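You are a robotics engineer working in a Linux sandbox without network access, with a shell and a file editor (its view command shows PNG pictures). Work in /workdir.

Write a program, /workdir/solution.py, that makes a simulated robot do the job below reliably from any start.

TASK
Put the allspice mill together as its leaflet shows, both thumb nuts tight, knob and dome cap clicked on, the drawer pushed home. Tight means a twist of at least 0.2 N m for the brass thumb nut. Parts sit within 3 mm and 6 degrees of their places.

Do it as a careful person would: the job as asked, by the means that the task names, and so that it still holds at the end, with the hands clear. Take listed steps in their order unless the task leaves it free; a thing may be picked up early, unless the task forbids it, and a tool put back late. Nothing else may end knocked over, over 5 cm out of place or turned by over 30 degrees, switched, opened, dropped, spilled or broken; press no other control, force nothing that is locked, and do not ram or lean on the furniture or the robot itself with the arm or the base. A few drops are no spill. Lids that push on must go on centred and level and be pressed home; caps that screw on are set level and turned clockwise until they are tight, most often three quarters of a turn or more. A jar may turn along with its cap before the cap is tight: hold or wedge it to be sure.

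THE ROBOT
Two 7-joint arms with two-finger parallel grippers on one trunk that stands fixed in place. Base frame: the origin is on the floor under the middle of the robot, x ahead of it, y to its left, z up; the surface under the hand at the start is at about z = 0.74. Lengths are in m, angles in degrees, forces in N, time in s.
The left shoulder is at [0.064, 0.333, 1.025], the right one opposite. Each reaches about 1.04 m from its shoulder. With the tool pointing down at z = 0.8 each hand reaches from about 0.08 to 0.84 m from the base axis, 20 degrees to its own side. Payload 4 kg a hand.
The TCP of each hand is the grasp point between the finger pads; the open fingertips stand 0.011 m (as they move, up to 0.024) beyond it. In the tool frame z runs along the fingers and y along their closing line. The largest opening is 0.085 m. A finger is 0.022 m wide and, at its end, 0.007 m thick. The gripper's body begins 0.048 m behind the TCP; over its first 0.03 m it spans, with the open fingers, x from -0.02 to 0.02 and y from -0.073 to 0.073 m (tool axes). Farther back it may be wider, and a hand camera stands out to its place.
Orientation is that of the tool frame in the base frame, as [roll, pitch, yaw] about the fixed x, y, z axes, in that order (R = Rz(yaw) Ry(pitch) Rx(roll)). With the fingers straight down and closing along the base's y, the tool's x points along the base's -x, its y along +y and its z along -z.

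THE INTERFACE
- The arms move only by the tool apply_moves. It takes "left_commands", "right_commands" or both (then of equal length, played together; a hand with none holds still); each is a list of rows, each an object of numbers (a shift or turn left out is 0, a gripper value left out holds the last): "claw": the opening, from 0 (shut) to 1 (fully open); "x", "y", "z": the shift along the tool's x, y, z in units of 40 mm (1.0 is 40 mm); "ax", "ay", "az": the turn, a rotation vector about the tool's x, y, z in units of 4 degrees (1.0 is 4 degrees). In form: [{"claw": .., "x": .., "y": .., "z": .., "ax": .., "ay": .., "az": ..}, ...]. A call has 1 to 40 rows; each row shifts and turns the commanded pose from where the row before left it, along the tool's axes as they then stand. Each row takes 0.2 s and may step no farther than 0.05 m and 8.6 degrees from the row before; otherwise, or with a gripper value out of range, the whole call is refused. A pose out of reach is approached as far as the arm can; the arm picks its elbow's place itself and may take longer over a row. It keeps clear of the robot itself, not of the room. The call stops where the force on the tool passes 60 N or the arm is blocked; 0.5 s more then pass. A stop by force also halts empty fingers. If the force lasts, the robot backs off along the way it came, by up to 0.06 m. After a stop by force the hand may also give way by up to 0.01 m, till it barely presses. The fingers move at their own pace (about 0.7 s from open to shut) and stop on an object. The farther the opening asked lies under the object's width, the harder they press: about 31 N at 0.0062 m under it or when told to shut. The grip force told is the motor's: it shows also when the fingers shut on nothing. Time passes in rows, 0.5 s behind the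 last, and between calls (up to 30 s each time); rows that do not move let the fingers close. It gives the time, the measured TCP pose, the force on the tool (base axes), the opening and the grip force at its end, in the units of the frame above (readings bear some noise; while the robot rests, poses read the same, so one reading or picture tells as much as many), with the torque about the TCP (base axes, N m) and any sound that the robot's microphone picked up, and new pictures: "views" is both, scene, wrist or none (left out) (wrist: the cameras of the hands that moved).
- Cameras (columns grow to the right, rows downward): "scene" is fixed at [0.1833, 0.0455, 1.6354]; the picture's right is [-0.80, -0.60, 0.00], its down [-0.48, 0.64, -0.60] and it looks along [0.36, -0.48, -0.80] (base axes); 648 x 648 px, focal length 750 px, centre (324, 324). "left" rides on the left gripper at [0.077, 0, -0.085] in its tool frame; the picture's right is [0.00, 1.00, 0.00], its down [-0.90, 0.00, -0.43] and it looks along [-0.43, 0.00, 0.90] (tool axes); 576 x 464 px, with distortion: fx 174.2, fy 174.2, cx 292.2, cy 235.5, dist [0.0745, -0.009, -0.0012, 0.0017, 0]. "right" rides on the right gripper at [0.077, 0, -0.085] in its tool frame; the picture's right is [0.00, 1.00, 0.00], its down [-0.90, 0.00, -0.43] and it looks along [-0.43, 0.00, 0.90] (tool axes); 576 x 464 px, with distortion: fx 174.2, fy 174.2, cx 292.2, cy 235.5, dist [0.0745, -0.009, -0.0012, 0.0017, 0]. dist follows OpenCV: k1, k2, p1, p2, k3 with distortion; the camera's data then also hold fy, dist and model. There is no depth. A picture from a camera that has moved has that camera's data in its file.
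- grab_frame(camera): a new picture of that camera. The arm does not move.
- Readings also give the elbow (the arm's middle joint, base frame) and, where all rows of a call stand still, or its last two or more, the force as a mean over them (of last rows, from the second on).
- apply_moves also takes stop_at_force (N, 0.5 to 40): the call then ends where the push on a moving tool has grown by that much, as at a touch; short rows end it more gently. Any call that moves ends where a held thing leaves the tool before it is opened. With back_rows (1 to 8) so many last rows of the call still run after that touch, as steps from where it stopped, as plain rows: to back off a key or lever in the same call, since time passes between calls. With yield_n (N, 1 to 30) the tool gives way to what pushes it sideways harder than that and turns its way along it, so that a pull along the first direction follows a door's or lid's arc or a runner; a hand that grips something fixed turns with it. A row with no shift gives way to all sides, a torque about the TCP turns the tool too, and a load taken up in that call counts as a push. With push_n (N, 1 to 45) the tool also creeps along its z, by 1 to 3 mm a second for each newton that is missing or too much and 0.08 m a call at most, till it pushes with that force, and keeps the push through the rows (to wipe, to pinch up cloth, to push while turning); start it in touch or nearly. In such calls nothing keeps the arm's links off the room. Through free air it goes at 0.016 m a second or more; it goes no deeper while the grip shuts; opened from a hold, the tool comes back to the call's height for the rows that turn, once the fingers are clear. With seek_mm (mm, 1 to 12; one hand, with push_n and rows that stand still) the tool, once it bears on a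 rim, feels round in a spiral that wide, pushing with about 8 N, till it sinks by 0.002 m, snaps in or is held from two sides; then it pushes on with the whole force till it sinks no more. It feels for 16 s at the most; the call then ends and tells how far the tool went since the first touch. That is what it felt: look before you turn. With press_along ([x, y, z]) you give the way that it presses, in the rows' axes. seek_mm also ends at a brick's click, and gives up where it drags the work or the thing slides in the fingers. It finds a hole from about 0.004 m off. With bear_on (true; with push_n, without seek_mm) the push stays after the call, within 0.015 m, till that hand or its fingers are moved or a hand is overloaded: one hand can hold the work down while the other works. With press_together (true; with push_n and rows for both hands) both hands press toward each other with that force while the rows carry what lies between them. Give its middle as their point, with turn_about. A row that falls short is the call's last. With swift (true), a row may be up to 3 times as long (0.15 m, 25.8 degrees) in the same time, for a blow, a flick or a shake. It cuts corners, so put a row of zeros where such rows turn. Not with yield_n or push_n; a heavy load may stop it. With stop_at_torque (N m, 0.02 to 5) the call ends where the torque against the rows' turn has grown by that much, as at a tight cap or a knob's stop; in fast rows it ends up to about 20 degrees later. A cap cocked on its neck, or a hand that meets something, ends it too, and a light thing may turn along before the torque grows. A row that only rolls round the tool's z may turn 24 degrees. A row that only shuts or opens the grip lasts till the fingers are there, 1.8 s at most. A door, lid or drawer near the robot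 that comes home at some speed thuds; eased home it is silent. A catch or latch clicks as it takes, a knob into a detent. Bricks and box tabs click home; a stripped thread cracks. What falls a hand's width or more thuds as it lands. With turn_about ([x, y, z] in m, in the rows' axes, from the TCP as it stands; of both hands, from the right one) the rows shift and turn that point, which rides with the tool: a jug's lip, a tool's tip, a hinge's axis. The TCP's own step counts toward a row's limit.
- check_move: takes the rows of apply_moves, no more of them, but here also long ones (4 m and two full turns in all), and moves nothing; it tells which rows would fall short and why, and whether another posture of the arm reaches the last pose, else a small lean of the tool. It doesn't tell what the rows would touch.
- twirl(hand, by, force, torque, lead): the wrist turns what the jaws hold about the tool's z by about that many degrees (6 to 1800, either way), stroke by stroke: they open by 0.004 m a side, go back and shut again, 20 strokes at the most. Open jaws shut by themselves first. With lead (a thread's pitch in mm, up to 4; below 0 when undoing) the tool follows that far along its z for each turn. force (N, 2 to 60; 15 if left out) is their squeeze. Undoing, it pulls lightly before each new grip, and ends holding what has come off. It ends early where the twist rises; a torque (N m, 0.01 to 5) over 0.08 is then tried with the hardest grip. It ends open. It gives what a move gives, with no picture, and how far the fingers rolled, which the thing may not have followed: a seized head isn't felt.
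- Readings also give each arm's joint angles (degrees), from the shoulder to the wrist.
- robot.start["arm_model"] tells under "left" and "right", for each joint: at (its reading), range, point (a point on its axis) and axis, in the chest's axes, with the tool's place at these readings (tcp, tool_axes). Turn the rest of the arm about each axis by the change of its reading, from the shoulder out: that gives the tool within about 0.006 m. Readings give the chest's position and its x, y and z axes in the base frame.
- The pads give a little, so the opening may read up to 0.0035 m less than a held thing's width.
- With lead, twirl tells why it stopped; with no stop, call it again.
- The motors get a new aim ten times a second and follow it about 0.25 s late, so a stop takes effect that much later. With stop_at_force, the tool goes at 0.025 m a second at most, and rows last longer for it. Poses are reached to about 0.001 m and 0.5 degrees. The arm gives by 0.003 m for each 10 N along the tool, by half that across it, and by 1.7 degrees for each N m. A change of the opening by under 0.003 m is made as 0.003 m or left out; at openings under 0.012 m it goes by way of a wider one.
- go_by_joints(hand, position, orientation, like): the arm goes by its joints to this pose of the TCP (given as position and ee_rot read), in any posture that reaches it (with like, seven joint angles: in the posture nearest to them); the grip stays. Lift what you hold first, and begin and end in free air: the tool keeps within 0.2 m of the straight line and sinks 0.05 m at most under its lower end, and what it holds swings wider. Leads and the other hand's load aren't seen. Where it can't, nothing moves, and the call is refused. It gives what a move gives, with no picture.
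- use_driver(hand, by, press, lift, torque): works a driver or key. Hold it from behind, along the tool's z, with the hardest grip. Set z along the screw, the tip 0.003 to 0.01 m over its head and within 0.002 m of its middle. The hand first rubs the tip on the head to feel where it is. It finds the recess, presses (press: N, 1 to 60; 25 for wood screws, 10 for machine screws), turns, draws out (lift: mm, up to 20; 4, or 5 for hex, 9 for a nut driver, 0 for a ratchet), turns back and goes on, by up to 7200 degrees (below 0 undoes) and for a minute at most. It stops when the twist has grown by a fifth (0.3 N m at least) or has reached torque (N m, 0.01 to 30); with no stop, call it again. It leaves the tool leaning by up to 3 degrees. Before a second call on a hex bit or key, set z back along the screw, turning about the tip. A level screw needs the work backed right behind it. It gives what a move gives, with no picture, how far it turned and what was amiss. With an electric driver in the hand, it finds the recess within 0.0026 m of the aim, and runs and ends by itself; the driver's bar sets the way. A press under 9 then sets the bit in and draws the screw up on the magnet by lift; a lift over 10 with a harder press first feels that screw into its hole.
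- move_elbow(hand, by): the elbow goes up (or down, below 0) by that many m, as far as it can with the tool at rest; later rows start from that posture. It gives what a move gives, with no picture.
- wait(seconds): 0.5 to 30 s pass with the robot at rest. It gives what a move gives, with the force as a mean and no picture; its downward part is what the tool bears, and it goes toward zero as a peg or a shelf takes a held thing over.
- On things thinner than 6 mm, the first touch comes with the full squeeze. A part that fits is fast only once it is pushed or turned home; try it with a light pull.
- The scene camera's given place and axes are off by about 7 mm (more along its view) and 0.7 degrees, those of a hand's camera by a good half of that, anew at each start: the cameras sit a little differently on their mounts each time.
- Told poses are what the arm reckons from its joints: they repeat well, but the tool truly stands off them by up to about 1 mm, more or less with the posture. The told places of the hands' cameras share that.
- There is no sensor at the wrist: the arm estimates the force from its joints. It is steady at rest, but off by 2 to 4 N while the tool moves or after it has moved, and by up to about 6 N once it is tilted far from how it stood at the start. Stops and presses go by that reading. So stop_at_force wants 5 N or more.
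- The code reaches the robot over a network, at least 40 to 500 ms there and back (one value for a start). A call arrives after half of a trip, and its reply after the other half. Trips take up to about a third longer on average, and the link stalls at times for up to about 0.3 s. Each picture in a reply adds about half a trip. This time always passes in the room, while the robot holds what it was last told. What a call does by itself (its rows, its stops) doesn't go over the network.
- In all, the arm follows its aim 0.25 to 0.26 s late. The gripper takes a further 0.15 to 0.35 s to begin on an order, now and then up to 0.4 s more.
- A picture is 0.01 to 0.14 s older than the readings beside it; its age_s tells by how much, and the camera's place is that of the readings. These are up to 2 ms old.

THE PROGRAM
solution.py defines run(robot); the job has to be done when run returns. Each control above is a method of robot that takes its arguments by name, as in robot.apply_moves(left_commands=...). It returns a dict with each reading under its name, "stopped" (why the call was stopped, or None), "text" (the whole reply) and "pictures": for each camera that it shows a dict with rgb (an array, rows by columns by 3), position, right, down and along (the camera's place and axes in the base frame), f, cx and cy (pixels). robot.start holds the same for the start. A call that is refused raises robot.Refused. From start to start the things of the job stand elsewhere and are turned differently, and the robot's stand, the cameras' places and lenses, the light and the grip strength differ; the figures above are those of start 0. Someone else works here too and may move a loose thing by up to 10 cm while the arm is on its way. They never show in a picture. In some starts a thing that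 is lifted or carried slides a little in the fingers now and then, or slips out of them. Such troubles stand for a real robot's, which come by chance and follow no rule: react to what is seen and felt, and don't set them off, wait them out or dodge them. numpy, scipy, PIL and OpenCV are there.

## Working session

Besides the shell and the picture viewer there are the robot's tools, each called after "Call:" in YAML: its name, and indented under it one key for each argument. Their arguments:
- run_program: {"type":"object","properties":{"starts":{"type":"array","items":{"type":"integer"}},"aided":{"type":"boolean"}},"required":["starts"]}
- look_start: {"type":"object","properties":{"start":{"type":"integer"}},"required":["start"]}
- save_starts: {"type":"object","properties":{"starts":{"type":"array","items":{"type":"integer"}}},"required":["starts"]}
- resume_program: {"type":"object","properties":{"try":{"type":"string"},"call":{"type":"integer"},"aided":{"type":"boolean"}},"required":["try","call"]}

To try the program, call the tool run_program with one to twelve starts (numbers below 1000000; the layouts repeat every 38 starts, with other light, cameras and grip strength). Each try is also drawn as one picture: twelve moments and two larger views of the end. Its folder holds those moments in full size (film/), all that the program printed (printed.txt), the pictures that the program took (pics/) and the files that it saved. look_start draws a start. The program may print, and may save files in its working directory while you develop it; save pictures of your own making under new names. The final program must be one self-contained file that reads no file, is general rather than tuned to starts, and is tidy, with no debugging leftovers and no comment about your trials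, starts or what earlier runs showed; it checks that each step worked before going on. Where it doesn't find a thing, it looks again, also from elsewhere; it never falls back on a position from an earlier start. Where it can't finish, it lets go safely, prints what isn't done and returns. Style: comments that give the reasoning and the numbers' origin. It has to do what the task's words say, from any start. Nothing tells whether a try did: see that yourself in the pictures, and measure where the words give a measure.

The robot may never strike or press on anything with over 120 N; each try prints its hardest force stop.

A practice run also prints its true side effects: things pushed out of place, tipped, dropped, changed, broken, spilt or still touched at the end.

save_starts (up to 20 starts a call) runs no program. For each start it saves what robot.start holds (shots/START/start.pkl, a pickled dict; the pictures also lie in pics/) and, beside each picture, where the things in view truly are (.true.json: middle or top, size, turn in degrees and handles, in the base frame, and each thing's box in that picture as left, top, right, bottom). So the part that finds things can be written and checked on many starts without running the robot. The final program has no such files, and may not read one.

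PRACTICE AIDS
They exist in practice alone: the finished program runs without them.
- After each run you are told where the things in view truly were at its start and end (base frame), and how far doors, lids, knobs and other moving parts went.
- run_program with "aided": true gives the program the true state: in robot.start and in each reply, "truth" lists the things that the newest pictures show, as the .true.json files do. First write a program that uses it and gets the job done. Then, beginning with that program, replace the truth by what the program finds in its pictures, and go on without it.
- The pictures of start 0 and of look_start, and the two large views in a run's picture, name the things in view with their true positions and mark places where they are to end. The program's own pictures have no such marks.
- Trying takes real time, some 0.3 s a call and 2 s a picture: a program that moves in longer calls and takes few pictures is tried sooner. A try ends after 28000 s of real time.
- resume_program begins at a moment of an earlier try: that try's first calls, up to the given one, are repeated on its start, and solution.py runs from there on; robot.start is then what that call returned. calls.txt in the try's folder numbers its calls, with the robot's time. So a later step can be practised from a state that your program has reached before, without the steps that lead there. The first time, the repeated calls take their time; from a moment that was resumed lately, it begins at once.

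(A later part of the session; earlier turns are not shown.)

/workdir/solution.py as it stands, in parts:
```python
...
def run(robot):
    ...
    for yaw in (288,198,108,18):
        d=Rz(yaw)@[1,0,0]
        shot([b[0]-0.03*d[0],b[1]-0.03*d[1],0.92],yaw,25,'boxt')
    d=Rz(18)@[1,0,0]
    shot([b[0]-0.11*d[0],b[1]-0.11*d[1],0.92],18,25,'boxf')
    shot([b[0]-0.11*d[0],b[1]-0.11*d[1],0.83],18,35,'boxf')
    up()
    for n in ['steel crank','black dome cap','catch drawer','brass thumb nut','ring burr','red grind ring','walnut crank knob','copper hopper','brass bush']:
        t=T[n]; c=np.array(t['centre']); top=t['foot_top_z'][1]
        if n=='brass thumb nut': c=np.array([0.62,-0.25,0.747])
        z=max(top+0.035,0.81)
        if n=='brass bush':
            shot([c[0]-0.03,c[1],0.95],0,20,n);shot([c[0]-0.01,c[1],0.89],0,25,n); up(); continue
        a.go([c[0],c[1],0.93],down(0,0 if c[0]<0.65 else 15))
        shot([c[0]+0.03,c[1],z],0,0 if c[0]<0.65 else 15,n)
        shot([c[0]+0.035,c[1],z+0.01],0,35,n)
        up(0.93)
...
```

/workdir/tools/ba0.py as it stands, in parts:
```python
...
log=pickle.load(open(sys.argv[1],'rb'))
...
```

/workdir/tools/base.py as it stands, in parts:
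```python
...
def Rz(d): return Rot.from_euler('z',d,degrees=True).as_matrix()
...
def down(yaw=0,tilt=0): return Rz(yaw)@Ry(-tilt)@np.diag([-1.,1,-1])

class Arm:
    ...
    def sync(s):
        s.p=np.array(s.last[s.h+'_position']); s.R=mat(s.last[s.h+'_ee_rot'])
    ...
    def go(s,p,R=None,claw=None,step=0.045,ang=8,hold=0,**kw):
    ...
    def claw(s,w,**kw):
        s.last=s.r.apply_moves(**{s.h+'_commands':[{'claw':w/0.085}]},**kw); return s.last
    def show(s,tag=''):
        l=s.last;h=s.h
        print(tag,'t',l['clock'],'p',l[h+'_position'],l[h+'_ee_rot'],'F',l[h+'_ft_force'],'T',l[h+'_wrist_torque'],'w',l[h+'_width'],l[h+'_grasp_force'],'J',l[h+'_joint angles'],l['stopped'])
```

View /workdir/tmp/a.png

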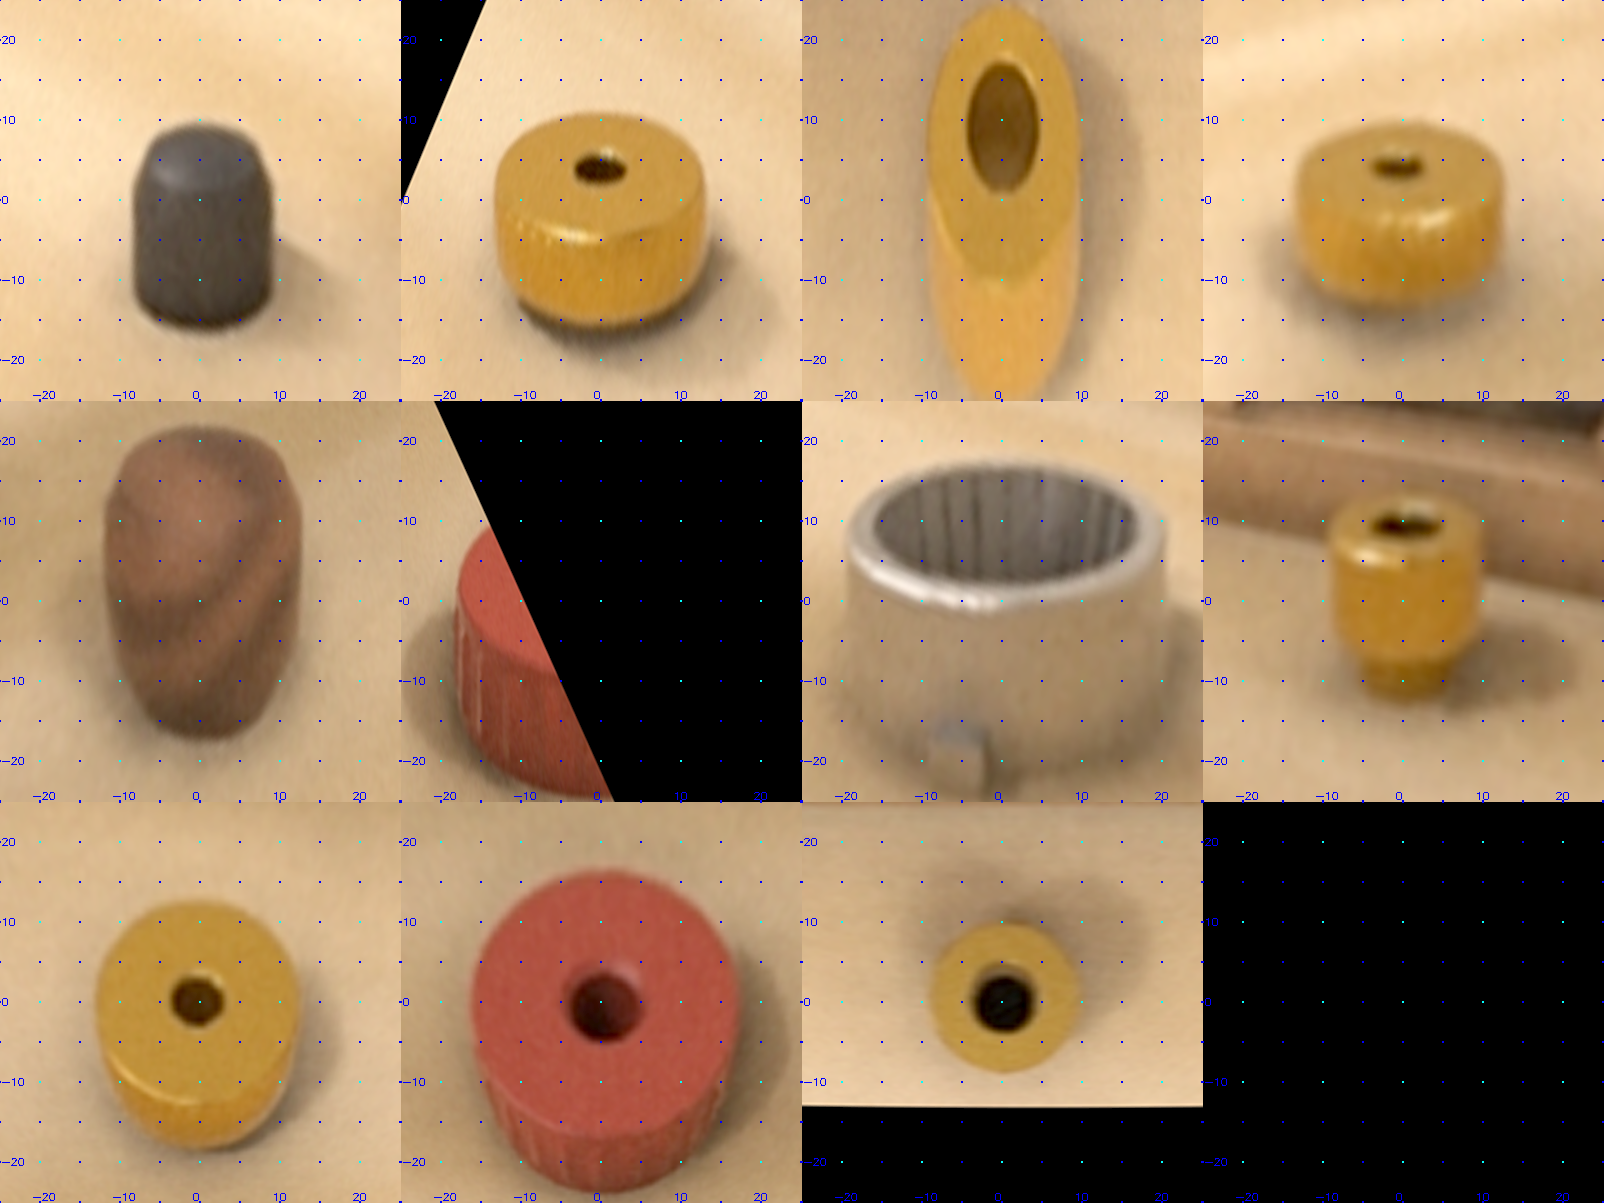

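View /workdir/tmp/b.png

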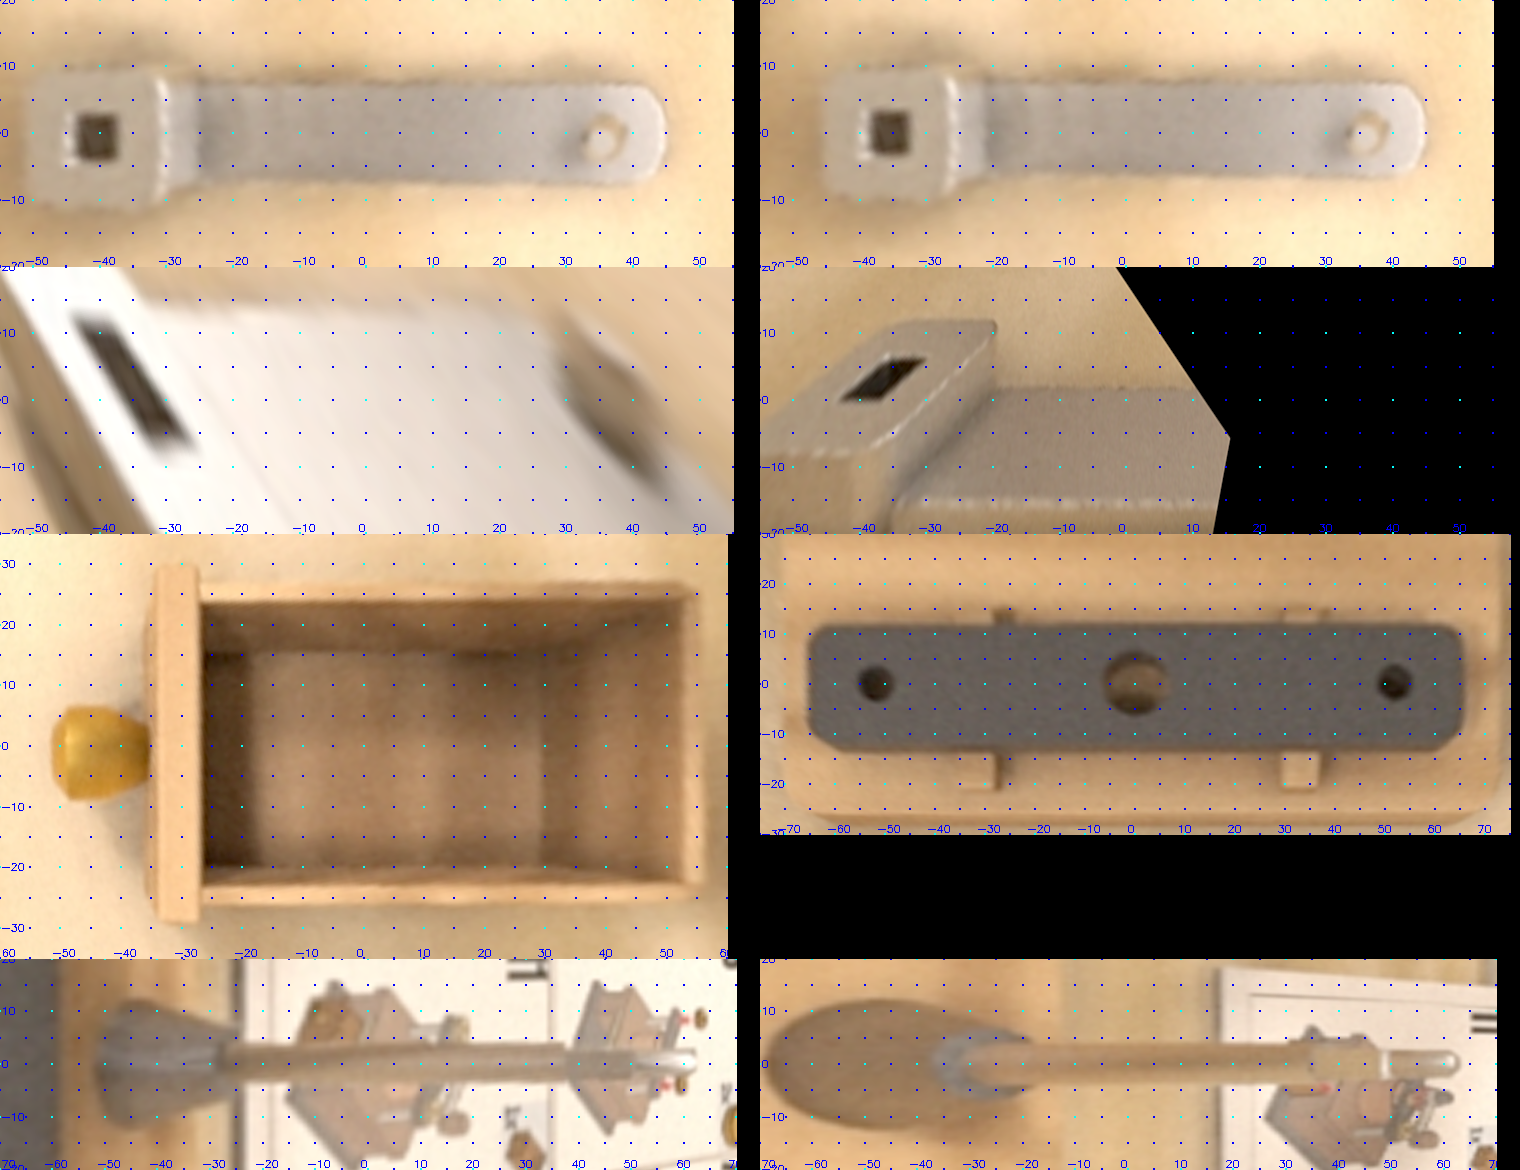

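```bash
cd /workdir
cat tools/base.py > solution.py; cat >> solution.py <<'E'
def ext(w): return 0.024-0.057*(1-np.sqrt(1-((w/2-0.0056)/0.057)**2))
def run(robot):
    a=Arm(robot); l=Arm(robot,'left')
    l.go([0.35,0.3,1.12]); a.last=l.last
    T={}; log=[]
    def upd(r):
        S={}
        for t in r.get('truth') or []: S.setdefault(t['name'].split()[-1],[]).append(t)
        T.update(S)
    upd(robot.start)
    def look(tag,*names):
        r=a.go(a.p,views='wrist'); upd(r); log.append((tag,{k:v for k,v in r.items() if k!='text'}))
        for n in names: print('   truth',n,[(t['centre'],t['yaw'],t['tilt'],t['foot_top_z']) for t in T[n]])
        pickle.dump(log,open('log.pkl','wb'))
    cur=[0.]
    def over(xy,yaw,z=0.99,claw=None):
        if a.p[2]<z-0.001: a.go([a.p[0],a.p[1],z])
        while abs(yaw-cur[0])>150:
            cur[0]+=np.sign(yaw-cur[0])*90; a.go(a.p,down(cur[0]))
        a.go([xy[0],xy[1],z],down(yaw),claw=claw); cur[0]=yaw
    def pick(n,w,tipz,yaw,k=0,off=(0,0)):
        c=T[n][k]['centre']; over(c,yaw(T[n][k]) if callable(yaw) else yaw,claw=min(0.085,w+0.016)); look('over '+n)
        t=T[n][k]; c=np.array(t['centre'])+Rz(t['yaw'])@[*off,0]
        over(c,yaw(t) if callable(yaw) else yaw)
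        a.go([c[0],c[1],tipz+ext(w)+0.03]); a.go([c[0],c[1],tipz+ext(w)],step=0.01); a.show('at '+n)
        a.claw(max(0,w-0.01)); a.show('shut'); z=a.p[2]
        a.go([c[0],c[1],z+0.02],step=0.01); a.go([c[0],c[1],0.99]); a.show('lifted'); look('held '+n,n)
        return z-t['foot_top_z'][0]
    def put(n,xy,yaw,h,z0,z1,w,push=None):
        over(xy,yaw); a.go([xy[0],xy[1],z0+h+0.006]); look('pre '+n,n,'box'); a.show('pre')
        r=a.go([xy[0],xy[1],z1+h-0.003],step=0.002,stop_at_force=7,hold=1); a.sync(); a.show('down'); print('   foot',a.p[2]-h,'want',z1, [x for x in r['text'].split('\n') if 'sound' in x or 'heard' in x])
        if a.p[2]-h>z1+0.002 or push:
            r=robot.apply_moves(right_commands=[{'x':0.}]*5,push_n=push or 10,seek_mm=4); a.last=r; a.sync(); a.show('seek'); print('   foot',a.p[2]-h); print(r['text'].split('clock')[0], r['text'].split('chest axes')[1][50:])
        look('seated '+n,n)
        if w: rel(n,w)
    def rel(n,w):
        a.claw(w+0.01); a.go(a.p+[0,0,0.02],step=0.01); a.go([a.p[0],a.p[1],0.99]); look('done '+n,n,'box')
    over([0.35,-0.6],90,claw=0.085)
    for w in (0.085,0.05,0.02):
        a.go([0.35,-0.6,0.775],claw=w,hold=3); a.go([0.35,-0.6,0.745],step=0.002,stop_at_force=6); a.show('table %g'%w); a.sync()
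    B=T['box'][0]; b=np.array(B['centre']); by=B['yaw']; bx=Rz(by)[:,0]
    wrap=lambda y,lo=40,per=180:(y-lo)%per+lo
    h=pick('burr',0.04,0.748,lambda t:wrap(t['yaw'])); put('burr',b,wrap(by),h,0.814,0.808,0.04)
    h=pick('spindle',0.008,0.815,wrap(T['spindle'][0]['yaw'])); put('spindle',b,wrap(by),h,0.808,0.796,0.008)
    h=pick('hopper',0.057,0.765,90); put('hopper',b,wrap(by),h,0.83,0.808,0.057)
    h=pick('bridge',0.024,0.760,lambda t:wrap(t['yaw'])); put('bridge',b,wrap(by),h,0.873,0.854,0.024)
    h=pick('nut',0.026,0.744,90); put('nut',b+0.052*bx,wrap(by),h,0.873,0.872,0)
    for i in range(4):
        r=robot.twirl(hand='right',by=360,lead=1.5,torque=0.3); a.last=r; a.sync(); print(r['text']if i==0 else r['text'].split('clock')[0]+r['text'].split('chest axes')[1][50:]); a.show('twirl'); look('twirl','nut','box')
E
```

```text
(no output)
```

Call:
run_program:
  starts: [15]
  aided: true

```text
start 15: the program ran to its end; ended at 323 s after 105 calls; force stops 0; side effects: none; picture: runs/006_start15/film.png
truly, at the start (base frame, m): walnut mill box middle [0.659, -0.362, 0.806], turned -88.0 degrees; ring burr middle [0.58, -0.538, 0.75], turned 10.0 degrees; burr spindle middle [0.716, -0.219, 0.804], turned -88.0 degrees; copper hopper middle [0.555, -0.116, 0.763], turned -18.0 degrees; iron bridge middle [0.66, -0.186, 0.767], turned -88.0 degrees; brass bush middle [0.431, -0.271, 0.75], turned -167.0 degrees; red grind ring middle [0.69, -0.48, 0.747], turned 60.0 degrees; steel crank middle [0.607, -0.665, 0.749], turned -86.0 degrees; catch drawer middle [0.438, -0.434, 0.76], turned -174.0 degrees; brass thumb nut middle [0.476, -0.269, 0.747], turned -32.0 degrees; brass thumb nut middle [0.542, -0.288, 0.747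], turned 59.0 degrees; black dome cap middle [0.598, -0.486, 0.749], turned -82.0 degrees; walnut crank knob middle [0.53, -0.447, 0.754], turned 174.0 degrees; cork stopper middle [0.482, -0.049, 0.752], turned -90.0 degrees; cork stopper middle [0.482, 0.013, 0.752], turned -90.0 degrees; cork stopper middle [0.482, 0.075, 0.752], turned -90.0 degrees
truly, at the end (base frame, m): walnut mill box middle [0.659, -0.362, 0.806], turned -88.0 degrees; ring burr middle [0.659, -0.362, 0.818], turned -87.0 degrees; burr spindle middle [0.66, -0.362, 0.856], turned -89.0 degrees; copper hopper middle [0.66, -0.362, 0.831], turned -15.0 degrees; iron bridge middle [0.659, -0.362, 0.858], turned -88.0 degrees; brass bush middle [0.431, -0.271, 0.75], turned -167.0 degrees; red grind ring middle [0.69, -0.48, 0.747], turned 60.0 degrees; steel crank middle [0.607, -0.665, 0.749], turned -86.0 degrees; catch drawer middle [0.438, -0.434, 0.76], turned -174.0 degrees; brass thumb nut middle [0.661, -0.414, 0.871], turned -39.0 degrees; brass thumb nut middle [0.542, -0.288, 0.747], turned 59.0 degrees; black dome cap middle [0.598, -0.486, 0.749], turned -82.0 degrees; walnut crank knob middle [0.53, -0.447, 0.754], turned 174.0 degrees; mill leaflet middle [0.871, -0.36, 0.873], turned -89.0 degrees; spindle stand middle [0.685, -0.185, 0.751], turned -88.0 degrees; lemongrass stalk middle [0.497, 0.399, 0.787], turned -90.0 degrees
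 71.1, -74.4] None
   foot 0.8689823921242238 want 0.872 []
   truth nut [([0.662, -0.414, 0.877], -31.0, 0, [0.87, 0.884]), ([0.542, -0.288, 0.747], 59.0, 0, [0.74, 0.754])]
clock: 219.3
left_position: [0.3502, 0.2996, 1.1211]
left_ee_rot: [180.0, 0.0, -180.0]
left_ft_force: [-1.0, -0.9, -0.3]
left_mean force: [-1.02, -0.81, -0.23]
left_wrist_torque: [-0.13, -0.27, 0.07]
left_width: 0.0851
left_grasp_force: 0.0
left_joint angles: [17.0, -3.4, 10.4, 96.0, 0.6, 87.4, 173.4]
left_elbow: [0.0389, 0.3421, 1.445]
right_position: [0.6613, -0.4129, 0.8965]
right_ee_rot: [-179.8, 0.0, -87.9]
right_ft_force: [-0.3, 0.6, 1.2]
right_mean force: [-0.28, 0.54, 1.2]
right_wrist_torque: [-0.19, -0.05, -0.02]
right_width: 0.0389
right_grasp_force: 0.0
right_joint angles: [-0.9, 47.6, 15.4, 62.5, -12.0, 71.2, -72.5]
right_elbow: [0.372, -0.3409, 1.3071]
chest position: [0.0001, -0.0001, 1.0248]
chest axes: [[1.0, 0.0, 0.0], [0.0, 1.0, 0.0], [0.0, 0.0, 1.0]]
fingers rolled: 360.0
strokes: 4
twirl t 219.3 p [0.6613, -0.4129, 0.8965] [-179.8, 0.0, -87.9] F [-0.3, 0.6, 1.2] T [-0.19, -0.05, -0.02] w 0.0389 0.0 J [-0.9, 47.6, 15.4, 62.5, -12.0, 71.2, -72.5] None
   truth nut [([0.661, -0.414, 0.874], -33.0, 0, [0.867, 0.881]), ([0.542, -0.288, 0.747], 59.0, 0, [0.74, 0.754])]
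   truth box [([0.659, -0.362, 0.806], -88.0, 0, [0.74, 0.873])]
0]]
fingers rolled: 360.0
strokes: 4
twirl t 253.1 p [0.6612, -0.413, 0.8955] [-179.4, 0.0, -87.7] F [-0.1, 1.0, 0.0] T [-0.22, -0.01, 0.01] w 0.0389 0.1 J [-0.2, 47.4, 16.9, 63.2, -13.3, 70.6, -71.5] None
   truth nut [([0.661, -0.414, 0.873], -33.0, 0, [0.866, 0.88]), ([0.542, -0.288, 0.747], 59.0, 0, [0.74, 0.754])]
   truth box [([0.659, -0.362, 0.806], -88.0, 0, [0.74, 0.873])]
0]]
fingers rolled: 360.0
strokes: 4
twirl t 287.3 p [0.661, -0.4132, 0.8941] [-178.8, -0.5, -88.2] F [-1.3, 1.5, 0.8] T [-0.23, -0.1, 0.02] w 0.0389 0.1 J [0.7, 47.1, 18.1, 64.5, -13.8, 69.2, -71.6] None
   truth nut [([0.661, -0.414, 0.872], -35.0, 0, [0.865, 0.879]), ([0.542, -0.288, 0.747], 59.0, 0, [0.74, 0.754])]
   truth box [([0.659, -0.362, 0.806], -88.0, 0, [0.74, 0.873])]
0]]
fingers rolled: 360.0
strokes: 4
twirl t 321.7 p [0.6609, -0.4129, 0.893] [-178.5, -0.4, -87.8] F [-0.6, -0.6, 0.9] T [-0.08, -0.04, 0.07] w 0.0384 0.1 J [0.8, 46.9, 18.4, 65.2, -14.4, 68.5, -70.8] None
   truth nut [([0.661, -0.414, 0.871], -39.0, 0, [0.864, 0.878]), ([0.542, -0.288, 0.747], 59.0, 0, [0.74, 0.754])]
   truth box [([0.659, -0.362, 0.806], -88.0, 0, [0.74, 0.873])]
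```

```bash
cd /workdir; cat runs/*15/printed.txt | cut -c1-230 | sed 's/ J \[[^]]*\]//' | head -120
```

```text
STOP stopped in row 15 (right hand): the force on the tool changed by as much as was asked; the commanded pose now lies on the row's line, as far along as the tool got
table 0.085 t 13.0 p [0.3499, -0.5999, 0.7508] [179.9, 0.1, -90.2] F [-1.1, 0.6, 1.2] T [-0.25, -0.02, 0.14] w 0.0851 0.0 stopped in row 15 (right hand): the force on the tool changed
STOP stopped in row 10 (right hand): the force on the tool changed by as much as was asked; the commanded pose now lies on the row's line, as far along as the tool got
table 0.05 t 17.5 p [0.3499, -0.6005, 0.7609] [179.9, 0.1, -90.2] F [-0.4, 0.9, 3.1] T [-0.26, 0.02, 0.09] w 0.0504 0.0 stopped in row 10 (right hand): the force on the tool changed b
STOP stopped in row 9 (right hand): the force on the tool changed by as much as was asked; the commanded pose now lies on the row's line, as far along as the tool got
table 0.02 t 21.9 p [0.3494, -0.5998, 0.7642] [179.9, 0.1, -90.2] F [-1.0, 2.0, 1.7] T [-0.4, -0.14, -0.03] w 0.0205 0.0 stopped in row 9 (right hand): the force on the tool changed b
at burr t 33.3 p [0.5801, -0.5373, 0.7693] [179.9, 0.0, 10.1] F [-0.4, 1.8, 1.6] T [-0.31, -0.13, 0.05] w 0.0564 0.1 None
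shut t 34.8 p [0.5801, -0.5374, 0.7695] [179.8, 0.0, 10.1] F [-0.6, 1.6, 1.8] T [-0.27, -0.05, 0.1] w 0.04 31.9 None
lifted t 38.1 p [0.5793, -0.5363, 0.9905] [179.9, 0.0, 10.1] F [-0.3, 0.7, -0.3] T [-0.19, -0.04, 0.07] w 0.04 32.0 None
   truth burr [([0.579, -0.536, 0.97], 10.0, 0, [0.96, 0.98])]
   truth burr [([0.658, -0.361, 0.83], -88.0, 0, [0.82, 0.84])]
   truth box [([0.659, -0.362, 0.806], -88.0, 0, [0.74, 0.873])]
pre t 45.6 p [0.6585, -0.3609, 0.8495] [179.9, 0.0, -87.8] F [-1.3, 1.5, 0.0] T [-0.35, -0.22, 0.05] w 0.04 32.0 None
STOP stopped in row 9 (right hand): the force on the tool changed by as much as was asked; the commanded pose now lies on the row's line, as far along as the tool got
down t 48.5 p [0.6589, -0.3611, 0.8378] [179.9, 0.0, -87.8] F [-0.5, 1.0, 3.6] T [-0.28, -0.06, 0.03] w 0.04 32.0 stopped in row 9 (right hand): the force on the tool changed by as much 
   foot 0.8076489347337696 want 0.808 []
   truth burr [([0.659, -0.361, 0.818], -88.0, 0, [0.808, 0.828])]
   truth burr [([0.659, -0.361, 0.818], -88.0, 0, [0.808, 0.828])]
   truth box [([0.659, -0.362, 0.806], -88.0, 0, [0.74, 0.873])]
at spindle t 62.9 p [0.7159, -0.2191, 0.8384] [179.9, 0.0, -87.8] F [-0.8, 1.5, 1.4] T [-0.33, -0.13, 0.07] w 0.0239 0.1 None
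shut t 64.5 p [0.716, -0.2192, 0.8386] [179.9, 0.0, -87.8] F [-0.8, 1.4, 1.6] T [-0.32, -0.13, 0.07] w 0.008 36.6 None
lifted t 67.7 p [0.7155, -0.2191, 0.9909] [179.9, 0.0, -87.9] F [-1.0, 0.7, 1.4] T [-0.21, -0.15, 0.06] w 0.008 35.7 None
   truth spindle [([0.715, -0.218, 0.955], -88.0, 0, [0.897, 1.014])]
   truth spindle [([0.658, -0.362, 0.873], -88.0, 0, [0.814, 0.932])]
   truth box [([0.659, -0.362, 0.806], -88.0, 0, [0.74, 0.873])]
pre t 73.0 p [0.6585, -0.3621, 0.9083] [179.9, 0.0, -87.8] F [-0.9, 1.3, -0.4] T [-0.28, -0.1, 0.09] w 0.008 35.9 None
down t 76.4 p [0.6589, -0.3619, 0.8908] [179.9, 0.0, -87.9] F [-1.1, -0.5, 5.0] T [0.05, 0.17, 0.08] w 0.008 35.6 None
   foot 0.7968224605655879 want 0.796 []
   truth spindle [([0.659, -0.362, 0.856], -88.0, 0, [0.797, 0.915])]
   truth spindle [([0.659, -0.362, 0.856], -88.0, 0, [0.797, 0.914])]
   truth box [([0.659, -0.362, 0.806], -88.0, 0, [0.74, 0.873])]
at hopper t 91.2 p [0.5558, -0.1156, 0.78] [-179.9, 0.0, -89.9] F [-0.9, 0.4, 0.5] T [-0.13, -0.16, 0.08] w 0.0729 0.0 None
shut t 92.9 p [0.5558, -0.1156, 0.7803] [-179.9, 0.0, -89.9] F [-1.5, 0.7, 1.2] T [-0.14, -0.25, 0.06] w 0.0568 33.2 None
lifted t 96.5 p [0.5547, -0.116, 0.987] [-179.9, 0.0, -89.9] F [-0.9, 1.3, -0.6] T [-0.37, -0.18, 0.1] w 0.0568 33.0 None
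   truth hopper [([0.555, -0.116, 0.969], -18.0, 0, [0.946, 0.992])]
   truth hopper [([0.659, -0.362, 0.859], -17.0, 0, [0.836, 0.882])]
   truth box [([0.659, -0.362, 0.806], -88.0, 0, [0.74, 0.873])]
pre t 102.5 p [0.6589, -0.3619, 0.8768] [-179.8, -0.1, -88.2] F [-0.9, -1.0, -0.2] T [0.09, -0.1, 0.02] w 0.0568 33.3 None
STOP stopped in row 11 (right hand): the force on the tool changed by as much as was asked; the commanded pose now lies on the row's line, as far along as the tool got
down t 105.7 p [0.6592, -0.3623, 0.8665] [-179.8, -0.1, -88.2] F [-1.1, 1.1, 1.0] T [-0.2, -0.05, 0.03] w 0.0568 33.7 stopped in row 11 (right hand): the force on the tool changed by as 
   foot 0.8223023946909439 want 0.808 []
seek t 123.2 p [0.6609, -0.3624, 0.8663] [-179.5, 0.0, -88.4] F [-2.1, 1.3, 9.5] T [-0.36, -0.12, -0.03] w 0.0568 32.5 None
   foot 0.8221023946909438
 02, 0.0001, 1.0]]
   truth hopper [([0.661, -0.362, 0.849], -17.0, 0, [0.826, 0.872])]
   truth hopper [([0.658, -0.361, 0.831], -15.0, 0, [0.808, 0.854])]
   truth box [([0.659, -0.362, 0.806], -88.0, 0, [0.74, 0.873])]
at bridge t 138.4 p [0.6573, -0.186, 0.7786] [179.7, 0.0, -87.5] F [-2.1, 0.5, 3.0] T [-0.19, -0.28, 0.03] w 0.04 0.1 None
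shut t 140.0 p [0.6584, -0.186, 0.78] [180.0, 0.0, -87.5] F [0.9, 1.3, 4.6] T [-0.27, -0.08, 0.07] w 0.0239 34.0 None
lifted t 143.5 p [0.6583, -0.1857, 0.984] [179.7, -0.1, -87.5] F [-0.6, 0.9, -0.9] T [-0.21, -0.08, -0.02] w 0.0239 33.5 None
   truth bridge [([0.658, -0.186, 0.971], -88.0, 0, [0.967, 0.975])]
   truth bridge [([0.657, -0.362, 0.881], -88.0, 0, [0.877, 0.885])]
   truth box [([0.659, -0.362, 0.806], -88.0, 0, [0.74, 0.873])]
pre t 149.0 p [0.6575, -0.362, 0.8941] [179.7, 0.0, -87.8] F [-0.8, 1.5, -0.5] T [-0.28, 0.03, 0.07] w 0.0239 33.2 None
STOP stopped in row 7 (right hand): the force on the tool changed by as much as was asked; the commanded pose now lies on the row's line, as far along as the tool got
down t 151.6 p [0.658, -0.3621, 0.8876] [-180.0, -0.3, -87.9] F [0.4, 1.2, -0.6] T [-0.32, -0.1, -0.04] w 0.0239 33.8 stopped in row 7 (right hand): the force on the tool changed by as 
   foot 0.8669604378547997 want 0.854 []
seek t 157.4 p [0.6591, -0.362, 0.8708] [179.6, 0.8, -87.2] F [-0.9, 0.6, 1.3] T [-0.26, -0.07, 0.07] w 0.0239 33.2 stopped in row 5 (right hand): it sank and bears again, or is held fr
   foot 0.8501604378547998
 0]]
stopped in row 5 (right hand): it sank and bears again, or is held from two sides; the commanded pose is now the measured one
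   truth bridge [([0.659, -0.361, 0.858], -87.0, 0, [0.854, 0.862])]
   truth bridge [([0.659, -0.362, 0.858], -88.0, 0, [0.854, 0.862])]
   truth box [([0.659, -0.362, 0.806], -88.0, 0, [0.74, 0.873])]
at nut t 172.3 p [0.4772, -0.2685, 0.7665] [-179.7, -0.3, -90.0] F [-2.4, 0.6, 1.1] T [-0.29, -0.27, 0.08] w 0.0423 0.1 None
shut t 173.8 p [0.4772, -0.2685, 0.7666] [-179.7, -0.3, -90.0] F [-2.3, 0.6, 1.3] T [-0.26, -0.26, 0.1] w 0.026 30.1 None
lifted t 177.2 p [0.4761, -0.2684, 0.9889] [-179.7, -0.3, -90.0] F [-0.6, 1.9, -1.0] T [-0.31, 0.0, -0.03] w 0.026 29.8 None
   truth nut [([0.476, -0.268, 0.969], -33.0, 0, [0.962, 0.976]), ([0.542, -0.288, 0.747], 59.0, 0, [0.74, 0.754])]
   truth nut [([0.662, -0.414, 0.887], -31.0, 0, [0.88, 0.894]), ([0.542, -0.288, 0.747], 59.0, 0, [0.74, 0.754])]
   truth box [([0.659, -0.362, 0.806], -88.0, 0, [0.74, 0.873])]
pre t 182.9 p [0.6617, -0.4139, 0.9068] [-179.8, -0.3, -88.2] F [-1.3, -0.3, -0.5] T [-0.04, -0.2, 0.05] w 0.026 30.1 None
down t 185.4 p [0.6616, -0.4141, 0.8965] [-179.9, -0.3, -88.2] F [-1.3, 2.1, 0.1] T [-0.34, -0.22, -0.06] w 0.026 30.6 None
   foot 0.8689823921242238 want 0.872 []
   truth nut [([0.662, -0.414, 0.877], -31.0, 0, [0.87, 0.884]), ([0.542, -0.288, 0.747], 59.0, 0, [0.74, 0.754])]
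clock: 219.3
left_position: [0.3502, 0.2996, 1.1211]
left_ee_rot: [180.0, 0.0, -180.0]
left_ft_force: [-1.0, -0.9, -0.3]
left_mean force: [-1.02, -0.81, -0.23]
left_wrist_torque: [-0.13, -0.27, 0.07]
left_width: 0.0851
left_grasp_force: 0.0
left_joint angles: [17.0, -3.4, 10.4, 96.0, 0.6, 87.4, 173.4]
left_elbow: [0.0389, 0.3421, 1.445]
right_position: [0.6613, -0.4129, 0.8965]
right_ee_rot: [-179.8, 0.0, -87.9]
right_ft_force: [-0.3, 0.6, 1.2]
right_mean force: [-0.28, 0.54, 1.2]
right_wrist_torque: [-0.19, -0.05, -0.02]
right_width: 0.0389
right_grasp_force: 0.0
right_joint angles: [-0.9, 47.6, 15.4, 62.5, -12.0, 71.2, -72.5]
right_elbow: [0.372, -0.3409, 1.3071]
chest position: [0.0001, -0.0001, 1.0248]
chest axes: [[1.0, 0.0, 0.0], [0.0, 1.0, 0.0], [0.0, 0.0, 1.0]]
fingers rolled: 360.0
strokes: 4
twirl t 219.3 p [0.6613, -0.4129, 0.8965] [-179.8, 0.0, -87.9] F [-0.3, 0.6, 1.2] T [-0.19, -0.05, -0.02] w 0.0389 0.0 None
   truth nut [([0.661, -0.414, 0.874], -33.0, 0, [0.867, 0.881]), ([0.542, -0.288, 0.747], 59.0, 0, [0.74, 0.754])]
   truth box [([0.659, -0.362, 0.806], -88.0, 0, [0.74, 0.873])]
0]]
fingers rolled: 360.0
strokes: 4
twirl t 253.1 p [0.6612, -0.413, 0.8955] [-179.4, 0.0, -87.7] F [-0.1, 1.0, 0.0] T [-0.22, -0.01, 0.01] w 0.0389 0.1 None
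   truth nut [([0.661, -0.414, 0.873], -33.0, 0, [0.866, 0.88]), ([0.542, -0.288, 0.747], 59.0, 0, [0.74, 0.754])]
   truth box [([0.659, -0.362, 0.806], -88.0, 0, [0.74, 0.873])]
0]]
fingers rolled: 360.0
strokes: 4
twirl t 287.3 p [0.661, -0.4132, 0.8941] [-178.8, -0.5, -88.2] F [-1.3, 1.5, 0.8] T [-0.23, -0.1, 0.02] w 0.0389 0.1 None
   truth nut [([0.661, -0.414, 0.872], -35.0, 0, [0.865, 0.879]), ([0.542, -0.288, 0.747], 59.0, 0, [0.74, 0.754])]
   truth box [([0.659, -0.362, 0.806], -88.0, 0, [0.74, 0.873])]
0]]
fingers rolled: 360.0
strokes: 4
twirl t 321.7 p [0.6609, -0.4129, 0.893] [-178.5, -0.4, -87.8] F [-0.6, -0.6, 0.9] T [-0.08, -0.04, 0.07] w 0.0384 0.1 None
   truth nut [([0.661, -0.414, 0.871], -39.0, 0, [0.864, 0.878]), ([0.542, -0.288, 0.747], 59.0, 0, [0.74, 0.754])]
   truth box [([0.659, -0.362, 0.806], -88.0, 0, [0.74, 0.873])]
```

```bash
cd /workdir
tail -14 runs/006_start15/calls.txt
cat tools/base.py > solution.py; cat >> solution.py <<'E'
def ext(w): return 0.0245-0.057*(1-np.sqrt(1-((w/2-0.0056)/0.057)**2))
def extra(r): return (r['text'].split('clock')[0]+r['text'].split('chest axes')[1].split(']]')[1]).replace('\n',' | ')
def run(robot):
    a=Arm(robot)
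    T={}; log=[]
    def upd(r):
        S={}
        for t in r.get('truth') or []: S.setdefault(t['name'].split()[-1],[]).append(t)
        T.update(S)
    def look(tag,*names):
        r=a.go(a.p,views='wrist'); upd(r); log.append((tag,{k:v for k,v in r.items() if k!='text'}))
        for n in names: print('   truth',n,[(t['centre'],t['yaw'],t['tilt'],t['foot_top_z']) for t in T[n]])
        pickle.dump(log,open('log.pkl','wb'))
    def call(tag,rows,**k):
        r=robot.apply_moves(right_commands=rows,**k); a.last=r; a.show(tag); print('    ',extra(r)); return r
    cur=[92.]
    def over(xy,yaw,z=0.99,claw=None):
        if a.p[2]<z-0.002: a.go([a.p[0],a.p[1],z]); a.sync()
        while abs(yaw-cur[0])>150:
            cur[0]+=np.sign(yaw-cur[0])*90; a.go(a.p,down(cur[0]))
        a.go([xy[0],xy[1],z],down(yaw),claw=claw); cur[0]=yaw
    def pick(n,w,tipz,yaw,k=0,off=(0,0)):
        t=T[n][k]; c=np.array(t['centre'])+Rz(t['yaw'])@[*off,0]
        over(c,yaw(t) if callable(yaw) else yaw,claw=min(0.085,w+0.016))
        a.go([c[0],c[1],tipz+ext(w)]); a.show('at '+n)
        a.claw(max(0,w-0.01)); a.show('shut'); z=a.last['right_position'][2]
        a.go([c[0],c[1],0.99])
        return z-t['foot_top_z'][0]
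    def put(n,xy,yaw,h,z0,z1,w,push=None):
        over(xy,yaw); a.go([xy[0],xy[1],z0+h+0.005]); look('pre '+n,n,'box'); a.show('pre')
        t=T[n][0]
        r=a.go([xy[0],xy[1],z1+h-0.003],step=0.003,stop_at_force=6,hold=1); a.sync(); a.show('down'); print('   foot',a.p[2]-h,'want',z1, extra(r))
        if push:
            for f in push:
                call('push',[{'x':0.}]*5,push_n=f); a.sync(); print('   foot',a.p[2]-h)
        elif a.p[2]-h>z1+0.002:
            call('seek',[{'x':0.}]*5,push_n=10,seek_mm=3); a.sync(); print('   foot',a.p[2]-h)
        if w: rel(n,w)
    def rel(n,w):
        a.claw(w+0.01); a.go([a.p[0],a.p[1],0.99]); a.sync(); look('done '+n,n,'box')
    look('start','nut','box')
    B=T['box'][0]; b=np.array(B['centre']); by=B['yaw']; bx=Rz(by)[:,0]
    wrap=lambda y,lo=40,per=180:(y-lo)%per+lo
    call('touch',[{'x':0.}]*3,push_n=4)
    for i in range(9):
        j=a.last['right_joint angles'][6]; n=int((j+155)/22)
        r=call('turn',[{'claw':0.018/0.085}]+[{'az':5.5,'z':0.001*22/360/0.04}]*n,stop_at_torque=0.3)
        if r['stopped']:
            look('stop','nut','box')
            r=call('more',[{'az':0.5}]*10,stop_at_torque=0.3); look('stop','nut','box')
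            r=call('more',[{'az':0.5}]*10); look('stop','nut','box'); break
        j=a.last['right_joint angles'][6]; n=int((155-j)/22)
        call('back',[{'claw':0.034/0.085}]+[{'az':-5.5}]*n)
        if i%3==2: look('turn','nut','box')
    a.sync(); cur[0]=a.last['right_joint angles'][6]+164
    rel('nut',0.026)
    h=pick('bush',0.019,0.747,90); put('bush',b,wrap(by),h,0.9145,0.854,0.019)
    h=pick('ring',0.034,0.743,90); put('ring',b,wrap(by),h,0.9145,0.874,0.034)
    t=T['crank'][0]
    h=pick('crank',0.02,0.742,lambda t:wrap(t['yaw'],10,360),off=(-0.0355,0)); put('crank',b,wrap(by,10,360),h,0.9145,0.888,0.02)
    t=T['crank'][0]; pin=np.array(t['centre'])+Rz(t['yaw'])@[0.0365,0,0]
    h=pick('knob',0.025,0.748,90); put('knob',pin,wrap(by),h,0.907,0.893,0.025,push=(8,15,25))
    h=pick('cap',0.018,0.743,90); put('cap',b,wrap(by),h,0.9145,0.901,0.018,push=(8,15,25))
    h=pick('drawer',0.058,0.755,lambda t:wrap(t['yaw']+90,0,360),off=(0,-0.035))
    f=Rz(by)[:,1]; Y=wrap(by+90,0,360)
    over(b-f*(0.062+0.088+0.012),Y); a.go([a.p[0],a.p[1],0.751+h]); look('pre drawer','drawer','box')
    r=a.go(a.p+f*0.1,step=0.005,stop_at_force=6); a.sync(); a.show('in'); print(extra(r)); look('in','drawer','box')
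    a.claw(0.075); a.go(a.p-f*0.05); a.sync(); look('out','drawer','box'); a.claw(0.0); a.go([a.p[0],a.p[1],0.78])
    r=a.go(a.p+f*0.05,step=0.002,stop_at_force=12); a.sync(); a.show('in'); print(extra(r)); look('in','drawer','box')
    a.go(a.p-f*0.05); a.sync(); a.go([a.p[0],a.p[1],0.85],claw=0.085); look('end','drawer','box')
E
```

```text
92 178.2 s apply_moves
93 180.5 s apply_moves
94 181.8 s apply_moves
95 182.9 s apply_moves
96 185.4 s apply_moves
97 186.6 s apply_moves
98 219.3 s twirl
99 220.4 s apply_moves
100 253.1 s twirl
101 254.2 s apply_moves
102 287.3 s twirl
103 288.4 s apply_moves
104 321.7 s twirl
105 322.8 s apply_moves
```

Call:
resume_program:
  try: "runs/006_start15"
  call: 97
  aided: true

```text
start 15: the program ran to its end; ended at 475 s after 115 calls; force stops 0; side effects: none; picture: runs/007_start15/film.png
truly, at the start (base frame, m): walnut mill box middle [0.659, -0.362, 0.806], turned -88.0 degrees; ring burr middle [0.58, -0.538, 0.75], turned 10.0 degrees; burr spindle middle [0.716, -0.219, 0.804], turned -88.0 degrees; copper hopper middle [0.555, -0.116, 0.763], turned -18.0 degrees; iron bridge middle [0.66, -0.186, 0.767], turned -88.0 degrees; brass bush middle [0.431, -0.271, 0.75], turned -167.0 degrees; red grind ring middle [0.69, -0.48, 0.747], turned 60.0 degrees; steel crank middle [0.607, -0.665, 0.749], turned -86.0 degrees; catch drawer middle [0.438, -0.434, 0.76], turned -174.0 degrees; brass thumb nut middle [0.476, -0.269, 0.747], turned -32.0 degrees; brass thumb nut middle [0.542, -0.288, 0.747], turned 59.0 degrees; black dome cap middle [0.598, -0.486, 0.749], turned -82.0 degrees; walnut crank knob middle [0.53, -0.447, 0.754], turned 174.0 degrees; cork stopper middle [0.482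, -0.049, 0.752], turned -90.0 degrees; cork stopper middle [0.482, 0.013, 0.752], turned -90.0 degrees; cork stopper middle [0.482, 0.075, 0.752], turned -90.0 degrees
truly, at the end (base frame, m): walnut mill box middle [0.659, -0.362, 0.806], turned -88.0 degrees; ring burr middle [0.659, -0.362, 0.818], turned -87.0 degrees; burr spindle middle [0.66, -0.363, 0.856], turned -87.0 degrees; copper hopper middle [0.659, -0.362, 0.831], turned -15.0 degrees; iron bridge middle [0.66, -0.363, 0.858], turned -88.0 degrees; brass bush middle [0.66, -0.363, 0.864], turned -160.0 degrees; red grind ring middle [0.66, -0.364, 0.881], turned 64.0 degrees; steel crank middle [0.662, -0.4, 0.897], turned -87.0 degrees; catch drawer middle [0.535, -0.367, 0.76], turned -86.0 degrees; brass thumb nut middle [0.661, -0.414, 0.869], turned 123.0 degrees; brass thumb nut middle [0.542, -0.288, 0.747], turned 59.0 degrees; black dome cap middle [0.66, -0.365, 0.913], turned -82.0 degrees; walnut crank knob middle [0.663, -0.437, 0.905], turned 166.0 degrees; spindle stand middle [0.685, -0.185, 0.751], turned -88.0 degrees; cork stopper middle [0.482, -0.049, 0.752], turned -90.0 degrees; lemongrass stalk middle [0.497, 0.399, 0.787], turned -90.0 degrees
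, 10.3, 73.8, -91.4] None
     
   foot 0.9021
   truth cap [([0.66, -0.365, 0.913], -82.0, 2, [0.904, 0.922])]
   truth box [([0.659, -0.362, 0.806], -88.0, 0, [0.74, 0.873])]
at drawer t 437.9 p [0.4323, -0.3991, 0.7755] [-179.7, 0.1, 96.0] F [-2.4, 1.6, -0.1] T [-0.25, -0.25, 0.0] w 0.0741 0.0 J [-40.3, 44.6, -43.7, 117.7, 50.9, 39.0, 58.2] None
shut t 439.4 p [0.4325, -0.399, 0.776] [-179.8, 0.2, 96.0] F [-1.7, 1.4, 0.5] T [-0.22, -0.17, -0.01] w 0.058 32.6 J [-40.3, 44.5, -43.8, 117.8, 50.9, 38.9, 58.1] None
   truth drawer [([0.532, -0.366, 0.772], -87.0, 1, [0.751, 0.792])]
   truth box [([0.659, -0.362, 0.806], -88.0, 0, [0.74, 0.873])]
STOP stopped in row 4 (right hand): the force on the tool changed by as much as was asked; the commanded pose now lies on the row's line, as far along as the tool got
in t 456.0 p [0.5007, -0.3671, 0.7876] [179.9, -0.8, -178.3] F [-1.9, 0.5, -1.0] T [-0.21, -0.17, 0.04] w 0.058 32.0 J [5.2, 39.2, 15.0, 106.0, -15.5, 37.6, -159.2] stopped in row 4 (right hand): the force on the tool changed by as much as was asked; the commanded pose now lies on the row's line, as far along as the tool got
 | stopped in row 4 (right hand): the force on the tool changed by as much as was asked; the commanded pose now lies on the row's line, as far along as the tool got
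   truth drawer [([0.536, -0.365, 0.772], -86.0, 0, [0.752, 0.793])]
   truth box [([0.659, -0.362, 0.806], -88.0, 0, [0.74, 0.873])]
   truth drawer [([0.534, -0.367, 0.76], -85.0, 0, [0.74, 0.78])]
   truth box [([0.659, -0.362, 0.806], -88.0, 0, [0.74, 0.873])]
STOP stopped in row 17 (right hand): the force on the tool changed by as much as was asked; the commanded pose now lies on the row's line, as far along as the tool got
in t 468.8 p [0.472, -0.3679, 0.7794] [179.7, -0.6, -177.9] F [-1.9, 2.8, -0.2] T [-0.45, -0.07, -0.09] w 0.0 26.1 J [4.8, 37.9, 14.9, 112.1, -17.3, 32.9, -156.0] stopped in row 17 (right hand): the force on the tool changed by as much as was asked; the commanded pose now lies on the row's line, as far along as the tool got
 | stopped in row 17 (right hand): the force on the tool changed by as much as was asked; the commanded pose now lies on the row's line, as far along as the tool got
   truth drawer [([0.535, -0.367, 0.76], -86.0, 0, [0.74, 0.781])]
   truth box [([0.659, -0.362, 0.806], -88.0, 0, [0.74, 0.873])]
   truth drawer [([0.535, -0.367, 0.76], -86.0, 0, [0.74, 0.78])]
   truth box [([0.659, -0.362, 0.806], -88.0, 0, [0.74, 0.873])]
```

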